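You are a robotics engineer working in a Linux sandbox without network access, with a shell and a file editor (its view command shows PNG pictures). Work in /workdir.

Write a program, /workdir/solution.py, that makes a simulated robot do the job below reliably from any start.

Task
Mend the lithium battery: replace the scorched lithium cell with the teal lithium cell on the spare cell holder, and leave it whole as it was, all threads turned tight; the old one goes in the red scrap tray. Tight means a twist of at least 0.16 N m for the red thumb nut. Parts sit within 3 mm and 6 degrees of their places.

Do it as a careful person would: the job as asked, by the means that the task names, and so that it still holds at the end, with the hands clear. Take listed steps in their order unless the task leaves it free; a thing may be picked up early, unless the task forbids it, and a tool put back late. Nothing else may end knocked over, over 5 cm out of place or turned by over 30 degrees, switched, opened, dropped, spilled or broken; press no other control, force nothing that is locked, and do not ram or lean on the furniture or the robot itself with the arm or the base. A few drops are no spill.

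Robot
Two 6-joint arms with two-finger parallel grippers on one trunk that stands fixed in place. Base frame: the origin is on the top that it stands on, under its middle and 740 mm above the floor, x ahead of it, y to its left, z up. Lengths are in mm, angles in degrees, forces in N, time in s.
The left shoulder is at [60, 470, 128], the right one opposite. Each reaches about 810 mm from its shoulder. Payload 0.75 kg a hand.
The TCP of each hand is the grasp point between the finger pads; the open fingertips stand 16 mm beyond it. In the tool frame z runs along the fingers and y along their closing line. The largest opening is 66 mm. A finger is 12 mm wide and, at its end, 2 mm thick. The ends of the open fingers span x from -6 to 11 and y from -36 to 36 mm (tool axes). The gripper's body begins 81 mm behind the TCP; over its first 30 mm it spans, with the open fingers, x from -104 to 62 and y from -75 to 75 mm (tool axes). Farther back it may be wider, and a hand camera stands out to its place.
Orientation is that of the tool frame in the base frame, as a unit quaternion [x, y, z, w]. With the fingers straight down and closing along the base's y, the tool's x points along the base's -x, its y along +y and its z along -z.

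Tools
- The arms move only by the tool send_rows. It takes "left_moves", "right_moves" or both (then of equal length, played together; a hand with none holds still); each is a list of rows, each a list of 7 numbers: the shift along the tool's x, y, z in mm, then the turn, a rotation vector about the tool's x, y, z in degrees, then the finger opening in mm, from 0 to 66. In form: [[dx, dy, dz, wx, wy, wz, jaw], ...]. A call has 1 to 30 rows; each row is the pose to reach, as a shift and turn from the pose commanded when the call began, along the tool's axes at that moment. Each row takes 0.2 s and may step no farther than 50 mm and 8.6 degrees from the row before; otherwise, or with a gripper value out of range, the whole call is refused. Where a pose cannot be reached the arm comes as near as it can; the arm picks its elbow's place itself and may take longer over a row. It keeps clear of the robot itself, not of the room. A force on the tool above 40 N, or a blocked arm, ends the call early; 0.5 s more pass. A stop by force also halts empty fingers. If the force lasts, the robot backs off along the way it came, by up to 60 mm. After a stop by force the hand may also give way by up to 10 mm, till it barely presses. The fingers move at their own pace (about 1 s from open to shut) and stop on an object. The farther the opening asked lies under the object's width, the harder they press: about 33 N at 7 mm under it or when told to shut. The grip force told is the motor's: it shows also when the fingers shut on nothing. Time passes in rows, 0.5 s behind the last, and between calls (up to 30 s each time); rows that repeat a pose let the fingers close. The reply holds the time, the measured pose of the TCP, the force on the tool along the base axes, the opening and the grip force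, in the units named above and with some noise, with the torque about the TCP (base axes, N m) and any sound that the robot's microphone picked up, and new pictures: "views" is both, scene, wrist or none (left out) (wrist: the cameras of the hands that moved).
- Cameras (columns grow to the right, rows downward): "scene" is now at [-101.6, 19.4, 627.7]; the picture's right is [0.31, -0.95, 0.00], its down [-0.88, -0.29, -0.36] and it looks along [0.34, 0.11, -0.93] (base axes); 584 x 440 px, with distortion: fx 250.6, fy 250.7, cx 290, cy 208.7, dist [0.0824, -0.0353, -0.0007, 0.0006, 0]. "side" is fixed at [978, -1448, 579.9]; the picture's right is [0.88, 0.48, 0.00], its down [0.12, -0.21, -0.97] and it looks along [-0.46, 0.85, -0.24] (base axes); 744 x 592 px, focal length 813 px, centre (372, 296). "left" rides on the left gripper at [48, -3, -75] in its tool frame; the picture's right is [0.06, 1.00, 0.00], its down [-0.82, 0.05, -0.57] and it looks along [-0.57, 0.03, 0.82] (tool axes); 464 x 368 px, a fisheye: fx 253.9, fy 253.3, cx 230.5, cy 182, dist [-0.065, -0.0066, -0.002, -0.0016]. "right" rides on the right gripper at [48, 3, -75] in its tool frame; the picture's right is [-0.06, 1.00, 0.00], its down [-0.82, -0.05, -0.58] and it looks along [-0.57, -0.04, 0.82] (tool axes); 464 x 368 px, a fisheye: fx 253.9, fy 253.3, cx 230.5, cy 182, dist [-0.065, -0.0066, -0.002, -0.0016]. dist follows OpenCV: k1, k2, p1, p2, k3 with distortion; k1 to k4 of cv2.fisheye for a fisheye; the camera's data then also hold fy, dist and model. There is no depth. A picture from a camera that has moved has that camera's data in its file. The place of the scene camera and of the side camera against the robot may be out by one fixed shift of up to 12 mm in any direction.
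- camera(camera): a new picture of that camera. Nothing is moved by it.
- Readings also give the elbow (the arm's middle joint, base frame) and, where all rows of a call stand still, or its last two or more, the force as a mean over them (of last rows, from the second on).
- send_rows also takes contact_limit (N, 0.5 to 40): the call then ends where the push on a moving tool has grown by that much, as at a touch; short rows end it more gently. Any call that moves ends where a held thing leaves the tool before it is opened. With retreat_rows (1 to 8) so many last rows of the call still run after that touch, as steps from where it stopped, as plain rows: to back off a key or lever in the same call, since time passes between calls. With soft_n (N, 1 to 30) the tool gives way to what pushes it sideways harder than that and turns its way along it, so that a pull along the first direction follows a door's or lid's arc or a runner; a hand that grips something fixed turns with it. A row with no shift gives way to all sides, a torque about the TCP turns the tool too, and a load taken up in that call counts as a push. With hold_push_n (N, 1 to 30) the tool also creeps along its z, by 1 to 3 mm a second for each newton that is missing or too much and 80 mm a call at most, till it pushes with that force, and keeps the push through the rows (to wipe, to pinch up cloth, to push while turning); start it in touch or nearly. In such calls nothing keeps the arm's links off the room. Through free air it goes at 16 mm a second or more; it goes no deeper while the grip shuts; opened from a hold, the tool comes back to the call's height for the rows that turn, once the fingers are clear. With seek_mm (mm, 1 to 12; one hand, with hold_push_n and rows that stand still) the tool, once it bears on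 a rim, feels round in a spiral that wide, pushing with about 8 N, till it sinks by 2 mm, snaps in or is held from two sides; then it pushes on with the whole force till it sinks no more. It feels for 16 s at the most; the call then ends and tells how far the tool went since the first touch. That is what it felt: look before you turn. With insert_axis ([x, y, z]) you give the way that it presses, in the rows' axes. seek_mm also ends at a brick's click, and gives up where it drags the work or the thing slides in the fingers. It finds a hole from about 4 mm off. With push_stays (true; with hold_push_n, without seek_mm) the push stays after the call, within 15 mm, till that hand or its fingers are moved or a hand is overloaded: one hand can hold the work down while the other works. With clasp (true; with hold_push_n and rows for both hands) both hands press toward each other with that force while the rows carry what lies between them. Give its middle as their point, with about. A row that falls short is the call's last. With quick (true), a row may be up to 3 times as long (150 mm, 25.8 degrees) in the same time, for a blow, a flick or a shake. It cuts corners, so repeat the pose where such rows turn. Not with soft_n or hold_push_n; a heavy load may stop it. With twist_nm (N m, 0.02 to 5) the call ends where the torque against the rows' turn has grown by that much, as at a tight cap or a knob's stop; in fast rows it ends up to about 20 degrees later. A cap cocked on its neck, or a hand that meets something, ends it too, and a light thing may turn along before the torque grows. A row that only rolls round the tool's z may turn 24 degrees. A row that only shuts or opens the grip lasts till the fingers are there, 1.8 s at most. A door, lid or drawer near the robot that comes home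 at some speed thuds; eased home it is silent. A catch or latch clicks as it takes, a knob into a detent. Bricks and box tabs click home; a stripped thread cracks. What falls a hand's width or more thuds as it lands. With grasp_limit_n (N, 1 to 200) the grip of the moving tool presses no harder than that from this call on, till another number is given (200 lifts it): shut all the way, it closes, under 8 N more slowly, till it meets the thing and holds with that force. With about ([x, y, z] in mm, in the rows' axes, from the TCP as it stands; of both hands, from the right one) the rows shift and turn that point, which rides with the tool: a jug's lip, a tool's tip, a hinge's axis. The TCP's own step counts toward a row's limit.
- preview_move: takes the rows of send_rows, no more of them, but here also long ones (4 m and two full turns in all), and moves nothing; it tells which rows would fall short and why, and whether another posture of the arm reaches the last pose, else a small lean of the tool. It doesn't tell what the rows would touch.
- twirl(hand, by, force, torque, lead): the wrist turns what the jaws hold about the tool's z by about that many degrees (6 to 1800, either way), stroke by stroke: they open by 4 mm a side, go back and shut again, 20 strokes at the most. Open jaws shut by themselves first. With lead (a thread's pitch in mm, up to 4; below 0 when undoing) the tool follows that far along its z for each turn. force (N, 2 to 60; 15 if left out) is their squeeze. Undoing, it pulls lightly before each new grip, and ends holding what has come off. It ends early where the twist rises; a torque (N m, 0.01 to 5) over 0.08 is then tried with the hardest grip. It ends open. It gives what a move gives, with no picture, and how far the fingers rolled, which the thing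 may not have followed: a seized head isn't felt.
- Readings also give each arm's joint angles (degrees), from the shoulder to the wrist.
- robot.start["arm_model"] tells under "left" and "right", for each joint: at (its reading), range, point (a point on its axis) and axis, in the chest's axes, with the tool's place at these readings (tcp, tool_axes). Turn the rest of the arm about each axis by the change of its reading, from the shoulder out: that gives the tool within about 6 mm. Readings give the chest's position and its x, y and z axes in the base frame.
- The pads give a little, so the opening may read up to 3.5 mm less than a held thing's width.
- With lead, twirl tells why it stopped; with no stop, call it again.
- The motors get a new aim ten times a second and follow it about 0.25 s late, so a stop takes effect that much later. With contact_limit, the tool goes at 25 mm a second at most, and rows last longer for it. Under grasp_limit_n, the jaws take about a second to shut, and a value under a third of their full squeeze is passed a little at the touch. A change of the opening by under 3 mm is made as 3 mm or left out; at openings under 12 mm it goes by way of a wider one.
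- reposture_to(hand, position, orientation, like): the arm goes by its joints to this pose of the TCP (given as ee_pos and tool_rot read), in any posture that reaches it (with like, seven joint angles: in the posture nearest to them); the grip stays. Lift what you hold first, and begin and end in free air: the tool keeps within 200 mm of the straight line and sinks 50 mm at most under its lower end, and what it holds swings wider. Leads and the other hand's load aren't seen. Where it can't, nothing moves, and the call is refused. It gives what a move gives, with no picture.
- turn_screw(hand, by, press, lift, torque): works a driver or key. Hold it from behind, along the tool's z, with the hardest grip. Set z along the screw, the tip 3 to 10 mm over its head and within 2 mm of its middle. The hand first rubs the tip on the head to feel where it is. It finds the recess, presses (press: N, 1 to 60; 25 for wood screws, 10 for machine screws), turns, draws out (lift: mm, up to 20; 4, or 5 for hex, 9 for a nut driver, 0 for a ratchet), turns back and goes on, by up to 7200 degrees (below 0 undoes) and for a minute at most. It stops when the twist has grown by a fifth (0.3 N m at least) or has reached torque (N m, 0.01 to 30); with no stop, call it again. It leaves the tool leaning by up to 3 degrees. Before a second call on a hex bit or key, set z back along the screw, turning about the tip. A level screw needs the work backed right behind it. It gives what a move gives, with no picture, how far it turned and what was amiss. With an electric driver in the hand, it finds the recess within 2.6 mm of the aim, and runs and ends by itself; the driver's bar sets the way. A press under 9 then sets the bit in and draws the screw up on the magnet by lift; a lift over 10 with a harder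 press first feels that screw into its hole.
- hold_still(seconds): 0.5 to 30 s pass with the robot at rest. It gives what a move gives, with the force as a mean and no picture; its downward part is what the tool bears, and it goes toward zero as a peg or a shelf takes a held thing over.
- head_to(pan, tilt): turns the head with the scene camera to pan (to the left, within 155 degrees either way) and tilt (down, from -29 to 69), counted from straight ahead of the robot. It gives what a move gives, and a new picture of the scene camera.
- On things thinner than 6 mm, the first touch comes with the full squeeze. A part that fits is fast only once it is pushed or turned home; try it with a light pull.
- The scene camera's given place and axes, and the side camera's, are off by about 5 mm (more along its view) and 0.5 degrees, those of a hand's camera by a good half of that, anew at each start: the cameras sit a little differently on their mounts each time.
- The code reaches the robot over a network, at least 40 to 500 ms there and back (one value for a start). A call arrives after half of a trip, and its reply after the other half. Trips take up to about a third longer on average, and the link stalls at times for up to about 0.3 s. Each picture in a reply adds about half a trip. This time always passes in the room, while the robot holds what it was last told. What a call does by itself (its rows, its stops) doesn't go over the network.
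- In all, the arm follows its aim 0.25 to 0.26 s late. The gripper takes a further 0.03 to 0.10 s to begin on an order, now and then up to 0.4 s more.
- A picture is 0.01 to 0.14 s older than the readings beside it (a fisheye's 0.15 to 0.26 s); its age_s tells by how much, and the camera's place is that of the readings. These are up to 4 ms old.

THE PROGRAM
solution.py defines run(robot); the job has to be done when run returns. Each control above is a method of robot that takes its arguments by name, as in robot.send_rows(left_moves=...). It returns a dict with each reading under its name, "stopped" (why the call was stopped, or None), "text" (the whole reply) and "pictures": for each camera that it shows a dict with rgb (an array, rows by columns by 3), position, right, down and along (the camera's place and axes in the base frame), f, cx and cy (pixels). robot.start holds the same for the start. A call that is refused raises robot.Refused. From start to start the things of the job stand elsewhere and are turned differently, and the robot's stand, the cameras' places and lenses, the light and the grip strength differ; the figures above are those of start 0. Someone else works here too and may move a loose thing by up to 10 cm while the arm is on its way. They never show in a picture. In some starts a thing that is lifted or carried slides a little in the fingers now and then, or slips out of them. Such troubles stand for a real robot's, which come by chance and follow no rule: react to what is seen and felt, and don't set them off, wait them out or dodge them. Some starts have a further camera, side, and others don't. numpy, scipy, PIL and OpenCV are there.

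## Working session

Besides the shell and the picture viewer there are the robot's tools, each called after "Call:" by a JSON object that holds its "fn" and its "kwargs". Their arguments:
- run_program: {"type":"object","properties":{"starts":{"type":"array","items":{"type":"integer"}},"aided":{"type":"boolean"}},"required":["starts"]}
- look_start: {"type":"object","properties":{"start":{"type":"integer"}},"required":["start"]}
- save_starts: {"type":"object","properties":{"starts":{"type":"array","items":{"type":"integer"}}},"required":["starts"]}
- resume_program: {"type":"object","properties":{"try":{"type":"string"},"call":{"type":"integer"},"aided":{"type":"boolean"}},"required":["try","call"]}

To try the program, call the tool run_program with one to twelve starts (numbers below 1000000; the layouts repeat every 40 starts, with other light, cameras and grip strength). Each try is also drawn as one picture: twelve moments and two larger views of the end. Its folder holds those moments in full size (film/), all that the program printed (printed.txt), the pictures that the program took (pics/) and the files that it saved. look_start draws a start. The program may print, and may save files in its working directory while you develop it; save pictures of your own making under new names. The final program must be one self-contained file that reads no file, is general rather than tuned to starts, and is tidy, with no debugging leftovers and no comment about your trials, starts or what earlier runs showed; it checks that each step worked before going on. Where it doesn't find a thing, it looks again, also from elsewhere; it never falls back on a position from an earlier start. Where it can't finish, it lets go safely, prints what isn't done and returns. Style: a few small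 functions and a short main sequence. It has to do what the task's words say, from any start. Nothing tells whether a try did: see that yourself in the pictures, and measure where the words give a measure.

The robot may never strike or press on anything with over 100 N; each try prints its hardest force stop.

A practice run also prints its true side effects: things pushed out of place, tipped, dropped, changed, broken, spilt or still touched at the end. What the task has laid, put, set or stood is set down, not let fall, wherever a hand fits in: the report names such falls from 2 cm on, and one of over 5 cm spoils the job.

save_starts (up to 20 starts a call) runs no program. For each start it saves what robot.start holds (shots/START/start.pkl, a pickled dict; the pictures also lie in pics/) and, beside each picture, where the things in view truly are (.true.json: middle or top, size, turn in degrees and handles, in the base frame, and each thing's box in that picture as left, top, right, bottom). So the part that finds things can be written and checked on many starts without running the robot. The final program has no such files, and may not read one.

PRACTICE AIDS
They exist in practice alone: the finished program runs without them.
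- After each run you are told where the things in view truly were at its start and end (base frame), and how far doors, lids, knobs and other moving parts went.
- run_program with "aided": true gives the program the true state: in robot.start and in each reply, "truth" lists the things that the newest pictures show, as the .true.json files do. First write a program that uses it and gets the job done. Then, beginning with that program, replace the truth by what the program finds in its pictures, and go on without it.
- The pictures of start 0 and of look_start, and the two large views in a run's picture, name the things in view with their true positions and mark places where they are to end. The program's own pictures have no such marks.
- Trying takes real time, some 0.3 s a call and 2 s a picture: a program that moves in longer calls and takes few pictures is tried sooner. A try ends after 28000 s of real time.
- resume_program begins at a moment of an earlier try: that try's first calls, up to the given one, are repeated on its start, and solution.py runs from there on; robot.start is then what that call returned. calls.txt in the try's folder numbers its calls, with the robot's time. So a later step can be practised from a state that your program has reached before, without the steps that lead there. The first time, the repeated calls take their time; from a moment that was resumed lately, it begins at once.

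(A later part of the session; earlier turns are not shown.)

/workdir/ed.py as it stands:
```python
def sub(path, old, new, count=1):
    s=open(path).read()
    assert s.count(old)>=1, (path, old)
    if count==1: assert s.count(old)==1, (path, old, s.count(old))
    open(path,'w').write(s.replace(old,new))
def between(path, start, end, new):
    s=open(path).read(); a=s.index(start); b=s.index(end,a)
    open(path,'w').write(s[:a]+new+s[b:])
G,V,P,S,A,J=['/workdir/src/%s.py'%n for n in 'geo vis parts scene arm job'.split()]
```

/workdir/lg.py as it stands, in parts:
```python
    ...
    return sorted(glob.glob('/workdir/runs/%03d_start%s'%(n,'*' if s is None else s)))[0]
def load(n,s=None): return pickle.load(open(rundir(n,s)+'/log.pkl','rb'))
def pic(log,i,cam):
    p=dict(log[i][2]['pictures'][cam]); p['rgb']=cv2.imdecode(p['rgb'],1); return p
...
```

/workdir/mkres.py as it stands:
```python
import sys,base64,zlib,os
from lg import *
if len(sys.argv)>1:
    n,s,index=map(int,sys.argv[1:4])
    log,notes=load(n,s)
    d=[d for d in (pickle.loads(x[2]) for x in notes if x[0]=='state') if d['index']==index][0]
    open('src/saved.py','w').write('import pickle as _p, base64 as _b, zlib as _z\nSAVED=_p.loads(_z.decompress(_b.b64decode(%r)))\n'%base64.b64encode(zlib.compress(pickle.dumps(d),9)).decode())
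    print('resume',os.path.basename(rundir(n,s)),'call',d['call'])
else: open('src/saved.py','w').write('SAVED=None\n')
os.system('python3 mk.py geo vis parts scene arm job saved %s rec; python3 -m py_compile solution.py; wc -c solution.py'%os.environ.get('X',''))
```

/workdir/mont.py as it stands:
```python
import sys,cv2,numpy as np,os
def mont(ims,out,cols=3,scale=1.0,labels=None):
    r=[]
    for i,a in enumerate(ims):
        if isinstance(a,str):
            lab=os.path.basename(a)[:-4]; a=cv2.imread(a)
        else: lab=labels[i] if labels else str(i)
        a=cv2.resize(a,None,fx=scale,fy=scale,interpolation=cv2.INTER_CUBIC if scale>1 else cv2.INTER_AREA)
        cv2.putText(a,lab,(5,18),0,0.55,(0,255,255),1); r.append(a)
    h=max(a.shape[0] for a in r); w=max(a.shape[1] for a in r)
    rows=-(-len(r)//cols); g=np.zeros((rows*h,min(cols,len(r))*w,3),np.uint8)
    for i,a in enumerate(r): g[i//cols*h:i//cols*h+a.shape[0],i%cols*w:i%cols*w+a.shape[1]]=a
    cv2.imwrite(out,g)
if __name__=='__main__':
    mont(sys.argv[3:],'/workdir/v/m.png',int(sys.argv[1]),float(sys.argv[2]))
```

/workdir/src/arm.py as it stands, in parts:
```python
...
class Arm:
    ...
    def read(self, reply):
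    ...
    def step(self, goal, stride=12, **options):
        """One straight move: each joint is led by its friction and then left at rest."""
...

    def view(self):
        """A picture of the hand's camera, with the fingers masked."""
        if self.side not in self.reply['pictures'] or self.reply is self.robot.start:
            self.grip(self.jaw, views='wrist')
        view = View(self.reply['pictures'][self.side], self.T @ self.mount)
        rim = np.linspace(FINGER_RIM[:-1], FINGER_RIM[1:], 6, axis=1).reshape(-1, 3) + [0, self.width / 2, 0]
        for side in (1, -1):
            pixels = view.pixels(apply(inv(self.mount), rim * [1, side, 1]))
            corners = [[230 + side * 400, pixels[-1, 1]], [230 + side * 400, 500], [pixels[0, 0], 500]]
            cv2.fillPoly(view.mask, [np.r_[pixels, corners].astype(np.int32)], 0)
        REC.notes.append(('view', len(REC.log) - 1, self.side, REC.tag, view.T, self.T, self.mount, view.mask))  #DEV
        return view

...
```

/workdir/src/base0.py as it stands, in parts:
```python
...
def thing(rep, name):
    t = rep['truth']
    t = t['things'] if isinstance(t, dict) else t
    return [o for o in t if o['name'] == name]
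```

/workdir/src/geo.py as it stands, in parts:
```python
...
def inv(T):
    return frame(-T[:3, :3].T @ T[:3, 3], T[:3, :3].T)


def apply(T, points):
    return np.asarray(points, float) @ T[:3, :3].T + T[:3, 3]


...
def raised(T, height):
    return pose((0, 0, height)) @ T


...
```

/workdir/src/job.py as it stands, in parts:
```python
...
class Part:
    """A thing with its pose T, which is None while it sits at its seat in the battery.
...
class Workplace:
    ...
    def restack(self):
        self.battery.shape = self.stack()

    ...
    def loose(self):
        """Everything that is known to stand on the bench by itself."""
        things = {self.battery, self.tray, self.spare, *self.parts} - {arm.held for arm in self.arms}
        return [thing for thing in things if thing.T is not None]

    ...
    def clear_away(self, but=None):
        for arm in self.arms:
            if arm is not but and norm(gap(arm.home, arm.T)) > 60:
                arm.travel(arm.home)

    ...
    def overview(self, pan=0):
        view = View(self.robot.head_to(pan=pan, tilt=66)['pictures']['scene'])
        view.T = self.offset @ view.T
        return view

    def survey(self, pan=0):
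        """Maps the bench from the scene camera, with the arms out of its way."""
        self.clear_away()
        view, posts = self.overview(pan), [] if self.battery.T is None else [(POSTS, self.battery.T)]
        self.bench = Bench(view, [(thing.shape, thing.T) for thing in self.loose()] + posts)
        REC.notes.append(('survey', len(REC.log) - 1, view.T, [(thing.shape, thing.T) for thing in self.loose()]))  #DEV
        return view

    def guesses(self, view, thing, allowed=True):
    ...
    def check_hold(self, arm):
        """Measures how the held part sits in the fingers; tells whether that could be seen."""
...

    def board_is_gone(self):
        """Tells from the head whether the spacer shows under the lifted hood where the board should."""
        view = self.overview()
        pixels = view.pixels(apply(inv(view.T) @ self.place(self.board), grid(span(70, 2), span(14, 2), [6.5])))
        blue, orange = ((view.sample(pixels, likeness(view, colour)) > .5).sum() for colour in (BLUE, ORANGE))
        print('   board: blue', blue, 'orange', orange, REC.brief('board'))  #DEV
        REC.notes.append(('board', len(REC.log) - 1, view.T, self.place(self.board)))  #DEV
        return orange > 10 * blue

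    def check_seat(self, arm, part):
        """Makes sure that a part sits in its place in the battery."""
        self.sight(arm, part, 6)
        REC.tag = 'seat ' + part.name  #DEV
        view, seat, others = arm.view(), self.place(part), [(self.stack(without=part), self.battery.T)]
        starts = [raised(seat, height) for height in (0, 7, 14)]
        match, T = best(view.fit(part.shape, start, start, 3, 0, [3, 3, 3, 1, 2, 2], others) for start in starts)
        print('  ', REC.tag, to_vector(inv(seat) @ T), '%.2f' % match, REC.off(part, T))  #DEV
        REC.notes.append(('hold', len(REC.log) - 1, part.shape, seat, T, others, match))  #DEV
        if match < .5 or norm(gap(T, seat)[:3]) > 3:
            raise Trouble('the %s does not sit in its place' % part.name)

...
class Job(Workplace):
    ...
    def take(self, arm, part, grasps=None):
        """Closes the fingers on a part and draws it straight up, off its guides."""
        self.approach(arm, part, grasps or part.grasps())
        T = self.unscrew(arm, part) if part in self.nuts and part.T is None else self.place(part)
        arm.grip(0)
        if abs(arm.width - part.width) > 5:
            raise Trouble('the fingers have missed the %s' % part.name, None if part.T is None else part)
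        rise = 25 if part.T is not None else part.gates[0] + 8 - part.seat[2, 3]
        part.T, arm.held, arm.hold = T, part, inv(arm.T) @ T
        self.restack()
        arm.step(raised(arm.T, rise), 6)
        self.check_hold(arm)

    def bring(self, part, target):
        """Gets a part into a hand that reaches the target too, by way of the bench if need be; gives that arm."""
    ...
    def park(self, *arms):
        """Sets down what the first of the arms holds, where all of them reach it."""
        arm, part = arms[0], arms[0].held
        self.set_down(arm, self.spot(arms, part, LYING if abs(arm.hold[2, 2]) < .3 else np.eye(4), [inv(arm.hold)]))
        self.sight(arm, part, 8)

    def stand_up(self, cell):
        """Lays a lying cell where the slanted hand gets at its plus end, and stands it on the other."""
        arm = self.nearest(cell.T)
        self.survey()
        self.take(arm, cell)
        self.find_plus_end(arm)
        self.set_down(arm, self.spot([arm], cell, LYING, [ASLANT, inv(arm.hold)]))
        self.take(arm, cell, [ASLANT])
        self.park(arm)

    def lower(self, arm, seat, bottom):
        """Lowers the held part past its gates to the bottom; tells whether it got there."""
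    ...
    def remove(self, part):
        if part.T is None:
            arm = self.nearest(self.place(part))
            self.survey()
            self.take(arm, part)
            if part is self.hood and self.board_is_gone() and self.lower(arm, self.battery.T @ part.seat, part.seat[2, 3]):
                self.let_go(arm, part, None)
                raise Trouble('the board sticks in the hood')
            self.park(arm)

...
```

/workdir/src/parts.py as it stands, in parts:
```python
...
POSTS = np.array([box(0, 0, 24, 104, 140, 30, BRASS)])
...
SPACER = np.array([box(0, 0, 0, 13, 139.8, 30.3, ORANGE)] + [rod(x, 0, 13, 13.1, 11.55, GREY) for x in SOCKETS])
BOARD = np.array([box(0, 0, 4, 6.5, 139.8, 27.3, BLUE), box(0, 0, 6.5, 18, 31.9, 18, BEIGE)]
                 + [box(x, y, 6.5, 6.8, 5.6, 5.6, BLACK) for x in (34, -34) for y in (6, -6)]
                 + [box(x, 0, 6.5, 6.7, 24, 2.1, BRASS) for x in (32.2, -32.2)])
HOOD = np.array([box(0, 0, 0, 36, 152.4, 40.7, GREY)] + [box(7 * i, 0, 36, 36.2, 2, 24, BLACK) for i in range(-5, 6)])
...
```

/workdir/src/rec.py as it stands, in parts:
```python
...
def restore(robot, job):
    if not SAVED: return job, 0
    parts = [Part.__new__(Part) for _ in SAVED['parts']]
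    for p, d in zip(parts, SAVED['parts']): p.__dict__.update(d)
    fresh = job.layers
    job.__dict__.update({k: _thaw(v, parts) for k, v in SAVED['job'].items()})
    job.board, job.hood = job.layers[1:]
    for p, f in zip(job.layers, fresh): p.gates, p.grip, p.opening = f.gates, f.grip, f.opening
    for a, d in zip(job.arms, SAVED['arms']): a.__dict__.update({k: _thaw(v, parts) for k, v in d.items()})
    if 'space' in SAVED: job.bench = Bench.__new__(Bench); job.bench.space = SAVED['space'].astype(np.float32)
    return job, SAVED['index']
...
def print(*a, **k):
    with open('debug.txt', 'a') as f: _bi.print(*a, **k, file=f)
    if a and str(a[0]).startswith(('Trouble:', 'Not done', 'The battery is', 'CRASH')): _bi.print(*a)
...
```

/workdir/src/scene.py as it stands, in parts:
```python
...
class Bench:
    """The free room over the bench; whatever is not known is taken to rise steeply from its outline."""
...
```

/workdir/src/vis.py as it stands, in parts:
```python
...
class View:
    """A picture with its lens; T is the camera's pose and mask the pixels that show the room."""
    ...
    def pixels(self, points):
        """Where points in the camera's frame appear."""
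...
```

```bash
cd /workdir; cut -c1-160 runs/038_start64/debug.txt; cat > t45.py <<'E'
import sys
from lg import *
from vis import *
ims=[]
for d in sorted(sum([glob.glob('runs/%03d_*'%int(n)) for n in sys.argv[1:]],[])):
    log,notes=pickle.load(open(d+'/log.pkl','rb'))
    for x in notes:
        if x[0]=='board':
            p=pic(log,x[1],'scene'); v=View(p,x[2]); c=v.pixels(apply(inv(v.T),x[3][None,:3,3]))[0].astype(int)
            im=cv2.copyMakeBorder(p['rgb'][:,:,::-1],60,60,60,60,0)[c[1]+15:c[1]+95,c[0]+10:c[0]+110]
            ims.append(cv2.resize(im,None,fx=3.5,fy=3.5,interpolation=cv2.INTER_CUBIC)); cv2.putText(ims[-1],d[5:],(5,15),0,.5,(0,255,255),1)
ims+=[0*ims[0]]*(-len(ims)%4)
cv2.imwrite('v/m.png',np.vstack([np.hstack(ims[i:i+4]) for i in range(0,len(ims),4)]))
E
python3 t45.py 37 38
```

```text
   hold hood [-0.1 -0.2  0.1 -0.1  0.1  0.1] z 31.9 1.00 40.9 px 1.0 true [11 -3 -1] t0/1
   board: blue 0 orange 162 [139.0, -34.0] 88.0 y103.0 t45
   gate 104 [-0.6  0.2] [ 0.7 -0.8 -0. ] at 98.1 true 97 t0
   gate 91 [-0.3 -0.5] [ 0.6 -0.2 -0.1] at 83.8 true 83 t0
   gate 68 [-0.4 -1.4] [-0.6 -1.4 -0.3] at 60.0 true 59 t0
   hold hood [-0.2 -0.3  0.1 -0.2  0.2  0.1] z 31.9 0.99 40.9 px 1.2 true [12 -3 -1] t0/0
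reseated
== 4 hood call 133 t=400
   sight hood 25 battery [ 2.1 -0.3  0.  -0.3] 0.88
   sight hood 5 battery [-1.1 -0.1  0.  -0.5] 0.92
   hold hood [-0.2 -0.6 -0.1  0.   0.1  0.5] z 29.5 0.99 40.9 px 5.1 true [12 -3 -1] t0/0
   board: blue 0 orange 0 [136.0, -35.0] 73.0 y103.0 t0
   spot hood [ 172 -264    0] 60 33.5752
   hold hood [ 0.  -0.1  0.  -0.1 -0.  -0. ] z 29.5 0.99 40.9 px 0.1 true [ 9 -4 -1] t1/0
   sight hood 8 hood [ 0.3  0.7  1.1 -0.3] 0.95
== 5 board call 157 t=450
   sight board 25 battery [ 1.3 -0.8  0.  -0.2] 0.89
   sight board 5 battery [-0.2 -0.   0.   0. ] 0.86
   hold board [-0.3 -0.5  1.9 -0.4  1.   0. ] z 24.8 0.78 16.7 px 3.4 true [12 -2 -2] t1/1
   spot board [ 244 -312    0] 80 28.0
   hold board [ 0.  -0.  -0.2  0.  -0.1  0. ] z 25.0 0.80 16.7 px 0.4 true [ 9 -4 -2] t2/1
   sight board 8 board [0.6 2.3 1.2 0.3] 0.92
== 6 end call 180 t=495
The battery is mended.
```

View /workdir/v/m.png

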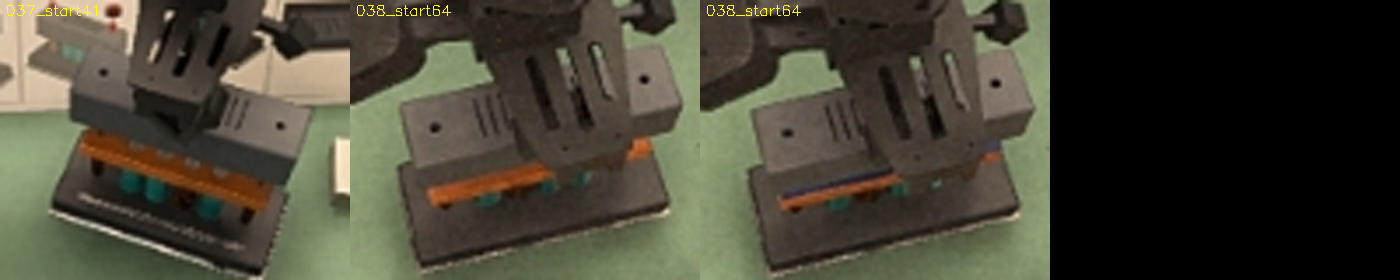

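```bash
cd /workdir; python3 - <<'E'
from lg import *
log,notes=load(37,41)
for i,(n,a,r) in enumerate(log):
    if i<19 or i>30:
        rows=a.get('right_moves')
        print(i,n,len(rows or []),np.round(rows[-1]) if rows else '',r.get('right_ee_pos'),np.round(r.get('right_wrist_force',0)),r.get('right_joint angles') if i>30 else '',[(x['name'].split()[-1],[int(c) for c in x['centre']],x['tilt']) for x in r.get('truth',[]) if any(k in x['name'] for k in('board','hood','base'))] if i<19 else '')
print(log[0][2].keys() if 0 else '', load(27,41)[0][0][2]['arm_model']['right']['range'])
E
```

```text
0 start 0  [262.7, -70.9, 141.0] [ 6. 12.  3.]  [('base', [267, -78, 52], 0), ('board', [267, -77, 131], 0), ('hood', [267, -77, 126], 0)]
1 send_rows 1 [0. 0. 0. 0. 0. 0. 0.] [262.6, -71.0, 141.0] [ 5. 12.  1.]  [('base', [267, -78, 52], 0), ('board', [267, -77, 131], 0), ('hood', [267, -77, 126], 0)]
2 head_to 0  [262.6, -71.2, 140.9] [ 5. 10.  1.]  [('base', [267, -78, 52], 0), ('board', [267, -78, 130], 0), ('hood', [267, -78, 126], 0)]
3 send_rows 4 [ 1.  0.  0. -0. -0. -0.  0.] [262.0, -71.7, 140.0] [ 6. 11.  2.]  [('base', [267, -78, 52], 0), ('board', [266, -78, 129], 0), ('hood', [266, -78, 125], 0)]
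4 send_rows 10 [ 1. -1. 13.  0. -0.  0.  0.] [262.2, -72.2, 130.6] [2. 5. 1.]  [('base', [267, -78, 52], 0), ('board', [276, -81, 91], 88), ('hood', [267, -78, 116], 0)]
5 send_rows 4 [-0. -0.  1. -0. -0.  0.  0.] [262.4, -70.9, 128.2] [ 6. 14.  3.]  [('base', [267, -78, 52], 0), ('board', [276, -81, 91], 88), ('hood', [267, -77, 113], 1)]
6 send_rows 4 [ 0. -0.  0. -0.  0. -0.  0.] [261.8, -72.2, 127.3] [ 0.  2. -3.]  [('base', [267, -78, 52], 0), ('board', [275, -81, 91], 88), ('hood', [266, -78, 112], 0)]
7 send_rows 10 [ 1. -1. 13.  0.  0.  0.  0.] [262.2, -72.4, 118.5] [-4. -4. -2.]  [('base', [267, -78, 52], 0), ('board', [275, -81, 91], 91), ('hood', [267, -78, 104], 0)]
8 send_rows 6 [ 0. -1. 11.  0.  0.  0.  0.] [263.6, -71.9, 118.5] [-1. -2. 12.]  [('base', [267, -78, 52], 0), ('board', [276, -81, 91], 92), ('hood', [268, -78, 104], 1)]
9 send_rows 6 [ 0.  0.  4. -0.  0.  0.  0.] [264.0, -71.6, 118.4] [ 2.  1. 17.]  [('base', [267, -78, 52], 0), ('board', [277, -81, 91], 92), ('hood', [269, -77, 103], 1)]
10 send_rows 6 [ 1.  0.  4. -0.  1.  0.  0.] [263.8, -71.1, 118.5] [ 1. -2. 19.]  [('base', [267, -78, 52], 0), ('board', [276, -81, 91], 92), ('hood', [268, -77, 103], 0)]
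11 send_rows 6 [ 1.  0.  4. -0.  1. -0.  0.] [263.7, -70.8, 118.4] [-1. -3. 21.]  [('base', [267, -78, 52], 0), ('board', [276, -81, 91], 91), ('hood', [268, -77, 103], 0)]
12 send_rows 6 [ 1.  0.  4. -0.  1.  0.  0.] [263.7, -70.6, 118.3] [ -7. -14.  20.]  [('base', [267, -78, 52], 0), ('board', [276, -80, 91], 91), ('hood', [268, -77, 103], 0)]
13 send_rows 6 [ 1.  0.  4. -0.  1.  0.  0.] [263.7, -70.2, 118.0] [ 0. -3. 32.]  [('base', [267, -78, 52], 0), ('board', [277, -80, 91], 91), ('hood', [268, -76, 103], 0)]
14 send_rows 5 [ -5.   2. -53.   0.   1.  -0.   0.] [261.4, -71.4, 141.6] [-4. -9. -2.]  [('base', [267, -78, 52], 0), ('board', [347, -116, 10], 178), ('hood', [266, -78, 127], 4)]
15 send_rows 12 [ 274.  -91. -184.   -0.   -2.   47.    0.] [239.4, -360.5, 321.8] [ -5.  -2. -10.]  [('base', [261, -101, 52], 0), ('board', [348, -117, 9], 180), ('hood', [240, -366, 308], 2)]
16 head_to 0  [239.4, -360.3, 322.0] [-4. -2. -8.]  [('base', [261, -101, 52], 0), ('board', [348, -117, 9], 180), ('hood', [240, -366, 308], 2)]
17 send_rows 20 [158. 181. 181.   1.   3. -79.   0.] [31.7, -232.9, 153.8] [1. 2. 7.]  [('base', [261, -101, 52], 0), ('board', [348, -117, 9], 180), ('hood', [43, -239, 140], 3)]
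18 send_rows 1 [-1. -0. -6. -0. -1.  0.  0.] [30.7, -232.1, 153.9] [ 1.  6. -0.]  [('base', [261, -101, 52], 0), ('board', [348, -117, 9], 180), ('hood', [42, -238, 140], 3)]
31 send_rows 20 [256. 148. -93.  -1.   1. -32.  66.] [163.9, -424.1, 391.3] [ 0.  2. -9.] [16.4, -36.8, 0.0, 88.4, 5.2, 125.5, 13.8] 
32 send_rows 6 [-81.  50.  72.   1.   1. -14.  66.] [241.3, -360.1, 328.3] [3. 1. 5.] [28.7, -25.7, 0.0, 95.5, 2.7, 108.2, 10.2] 
33 send_rows 1 [0. 0. 0. 0. 0. 0. 0.] [242.0, -359.5, 328.1] [8. 4. 9.] [28.8, -25.8, 0.0, 95.6, 2.7, 107.9, 10.2] 
34 head_to 0  [241.9, -359.6, 327.9] [7. 3. 9.] [28.8, -25.8, 0.0, 95.6, 2.7, 107.9, 10.2] 
35 send_rows 20 [ 235.   71. -129.   -1.   -1.   -6.   66.] [163.8, -423.7, 388.5] [  0.   2. -10.] [19.6, -36.9, 0.0, 89.0, 3.1, 125.3, 17.4] 
36 send_rows 6 [-77.  51.  66.   0.   1. -15.  66.] [238.9, -361.6, 331.7] [4. 3. 6.] [29.4, -25.9, 0.0, 95.0, 2.0, 109.1, 11.1] 
 [[-175.0, 175.0], [-104.0, 70.0], [0.0, 0.0], [2.0, 178.0], [-175.0, 175.0], [-105.0, 126.0], [-175.0, 175.0]]
```

View /workdir/runs/037_start41/film.png

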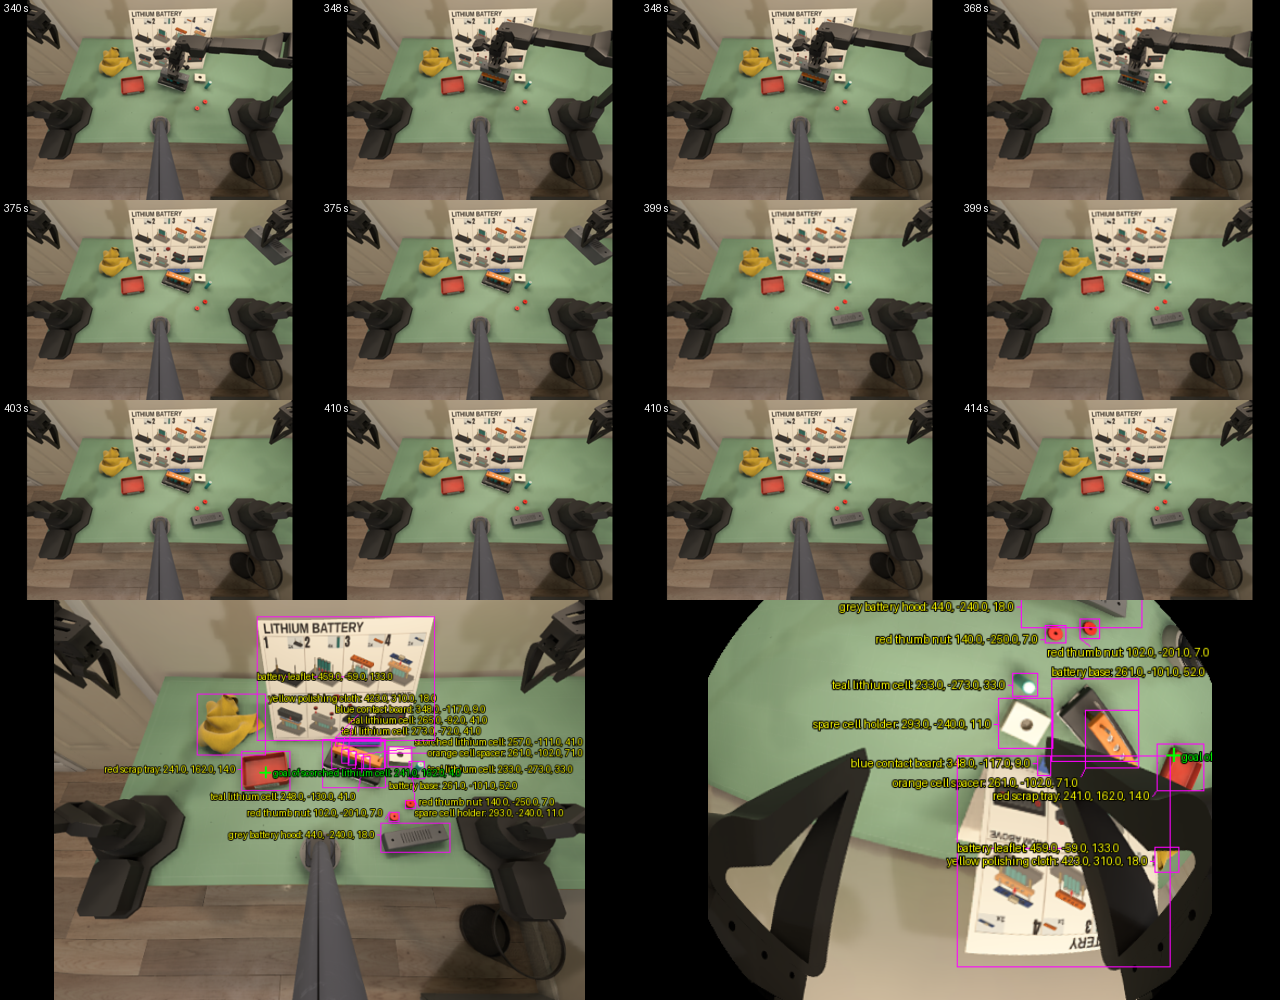

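```bash
cd /workdir; cat > solution.py <<'E'
def run(robot):
    for s in (2, 4, 6, 8, 10, 15, 15, 30):
        robot.hold_still(seconds=s)
        r = robot.send_rows(right_moves=[[0] * 7], views='wrist')
        b = [x['centre'][2] for x in r['truth'] if 'board' in x['name']]
        print(r['time'], b)
        if b and b[0] < 85: break
E
```

```text
(no output)
```

Call:
{"fn": "resume_program", "kwargs": {"try": "031_start41", "call": 219, "aided": true}}

```text
start 41: the program ran to its end; ended at 517 s after 8 calls; force stops 0; side effects: bp hood is still touched; picture: runs/039_start41/film.png
truly, at the start (base frame, mm): battery base middle [266.0, -79.0, 52.0], turned -112.0 degrees; teal lithium cell middle [278.0, -49.0, 41.0], turned -112.0 degrees; teal lithium cell middle [270.0, -69.0, 41.0], turned -112.0 degrees; teal lithium cell middle [233.0, -273.0, 33.0], turned 140.0 degrees; teal lithium cell middle [255.0, -108.0, 41.0], turned -112.0 degrees; grey battery hood middle [266.0, -79.0, 78.0], turned -112.0 degrees; red thumb nut middle [288.0, -23.0, 102.0], turned -112.0 degrees; red thumb nut middle [244.0, -135.0, 102.0], turned -112.0 degrees; scorched lithium cell middle [262.0, -89.0, 41.0], turned -112.0 degrees; red scrap tray top [241.0, 162.0, 4.0], turned -81.0 degrees; battery leaflet middle [459.0, -59.0, 133.0], turned -88.0 degrees; red scrap tray middle [241.0, 162.0, 14.0], turned -81.0 degrees; spare cell holder middle [293.0, -240.0, 11.0], turned -96.0 degrees; yellow polishing cloth middle [423.0, 310.0, 18.0], its own corners [[497.0, 290.0, 1.0], [512.0, 374.0, 7.0], [339.0, 287.0, 1.0], [414.0, 184.0, 1.0]], 29% lying open
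truly, at the end (base frame, mm): battery base middle [267.0, -78.0, 52.0], turned -111.0 degrees; teal lithium cell middle [278.0, -49.0, 41.0], turned -111.0 degrees; teal lithium cell middle [271.0, -68.0, 41.0], turned -111.0 degrees; teal lithium cell middle [233.0, -273.0, 33.0], turned 140.0 degrees; teal lithium cell middle [256.0, -108.0, 41.0], turned -111.0 degrees; orange cell spacer middle [267.0, -79.0, 71.0], turned -111.0 degrees; blue contact board middle [267.0, -78.0, 82.0], turned -111.0 degrees; grey battery hood middle [267.0, -79.0, 99.0], turned -111.0 degrees; red thumb nut middle [140.0, -250.0, 7.0], turned 74.0 degrees; red thumb nut middle [102.0, -201.0, 7.0], turned 133.0 degrees; scorched lithium cell middle [263.0, -88.0, 41.0], turned -111.0 degrees; red scrap tray top [241.0, 162.0, 4.0], turned -81.0 degrees; battery leaflet middle [459.0, -59.0, 133.0], turned -88.0 degrees; spare cell holder middle [293.0, -240.0, 11.0], turned -96.0 degrees; red scrap tray middle [241.0, 162.0, 14.0], turned -81.0 degrees; yellow polishing cloth middle [423.0, 310.0, 18.0], its own corners [[497.0, 290.0, 1.0], [512.0, 374.0, 7.0], [339.0, 287.0, 1.0], [414.0, 184.0, 1.0]], 29% lying open
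494.2 [102.0]
499.8 [102.0]
507.3 [103.0]
516.8 [82.0]
```

Call:
{"fn": "resume_program", "kwargs": {"try": "033_start41", "call": 269, "aided": true}}

```text
start 41: the program ran to its end; ended at 581 s after 6 calls; force stops 0; side effects: bp hood is still touched; picture: runs/040_start41/film.png
truly, at the start (base frame, mm): battery base middle [266.0, -79.0, 52.0], turned -112.0 degrees; teal lithium cell middle [278.0, -49.0, 41.0], turned -112.0 degrees; teal lithium cell middle [270.0, -69.0, 41.0], turned -112.0 degrees; teal lithium cell middle [233.0, -273.0, 33.0], turned 140.0 degrees; teal lithium cell middle [255.0, -108.0, 41.0], turned -112.0 degrees; grey battery hood middle [266.0, -79.0, 78.0], turned -112.0 degrees; red thumb nut middle [288.0, -23.0, 102.0], turned -112.0 degrees; red thumb nut middle [244.0, -135.0, 102.0], turned -112.0 degrees; scorched lithium cell middle [262.0, -89.0, 41.0], turned -112.0 degrees; red scrap tray top [241.0, 162.0, 4.0], turned -81.0 degrees; battery leaflet middle [459.0, -59.0, 133.0], turned -88.0 degrees; red scrap tray middle [241.0, 162.0, 14.0], turned -81.0 degrees; spare cell holder middle [293.0, -240.0, 11.0], turned -96.0 degrees; yellow polishing cloth middle [423.0, 310.0, 18.0], its own corners [[497.0, 290.0, 1.0], [512.0, 374.0, 7.0], [339.0, 287.0, 1.0], [414.0, 184.0, 1.0]], 29% lying open
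truly, at the end (base frame, mm): battery base middle [267.0, -79.0, 52.0], turned -111.0 degrees; teal lithium cell middle [278.0, -49.0, 41.0], turned -111.0 degrees; teal lithium cell middle [271.0, -69.0, 41.0], turned -111.0 degrees; teal lithium cell middle [233.0, -273.0, 33.0], turned 140.0 degrees; teal lithium cell middle [256.0, -108.0, 41.0], turned -111.0 degrees; orange cell spacer middle [267.0, -79.0, 71.0], turned -111.0 degrees; blue contact board middle [266.0, -79.0, 82.0], turned -111.0 degrees; grey battery hood middle [268.0, -78.0, 102.0], turned -111.0 degrees; red thumb nut middle [140.0, -250.0, 7.0], turned 74.0 degrees; red thumb nut middle [102.0, -201.0, 7.0], turned 133.0 degrees; scorched lithium cell middle [263.0, -88.0, 41.0], turned -111.0 degrees; red scrap tray top [241.0, 162.0, 4.0], turned -81.0 degrees; battery leaflet middle [459.0, -59.0, 133.0], turned -88.0 degrees; spare cell holder middle [293.0, -240.0, 11.0], turned -96.0 degrees; red scrap tray middle [241.0, 162.0, 14.0], turned -81.0 degrees; yellow polishing cloth middle [423.0, 310.0, 18.0], its own corners [[497.0, 290.0, 1.0], [512.0, 374.0, 7.0], [339.0, 287.0, 1.0], [414.0, 184.0, 1.0]], 29% lying open
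567.8 [105.0]
573.4 [106.0]
580.9 [82.0]
```

```bash
cd /workdir; python3 - <<'E'
from ed import *
between(J,'''        self.board = Part('board\'''','''        self.nuts = ''','''        self.hood = Part('hood', HOOD, (0, 0, 60), (104, 68), 32, 41)
        self.layers = [Part('spacer', SPACER, (0, 0, 64), (104, 72), 19, 30),
                       Part('board', BOARD, (0, 0, 73), (104, 81), 25, 18, play=7), self.hood]
''')
between(J,'''    def overview(self''','''        REC.notes.append(('survey\'''','''    def survey(self, pan=0):
        """Maps the bench from the scene camera, with the arms out of its way."""
        self.clear_away()
        view = View(self.robot.head_to(pan=pan, tilt=66)['pictures']['scene'])
        view.T = self.offset @ view.T
        posts = [] if self.battery.T is None else [(POSTS, self.battery.T)]
        self.bench = Bench(view, [(thing.shape, thing.T) for thing in self.loose()] + posts)
''')
between(J,'''    def board_is_gone''','''    def check_seat''','')
between(J,'''            if part is self.hood and self.board_is_gone()''','''            self.park(arm)

    def pick_out''','')
between(J,'''        rise = 25 if part.T is not None''','''        self.check_hold(arm)

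    def bring''','''        seated, start = part.T is None, arm.T
        part.T, arm.held, arm.hold = T, part, inv(arm.T) @ T
        self.restack()
        if seated and part is self.hood:
            # The board can cling to the hood's sleeves; it comes loose slowly and has to do so on the posts.
            arm.step(raised(start, 12), 6)
            arm.rest(25, 25)
        arm.step(raised(start, part.gates[0] + 8 - part.seat[2, 3] if seated else 25), 6)
''')
sub(A,'''    def view(self):''','''    def rest(self, *spells):
        for seconds in spells:
            self.read(self.robot.hold_still(seconds=seconds))

    def view(self):''')
sub('/workdir/src/rec.py',"job.board, job.hood = job.layers[1:]","job.hood = job.layers[2]")
E
python3 mkres.py; grep -n "layouts\|Layout" -r runs/027_start40/printed.txt | head -2
```

```text
67329 solution.py
```

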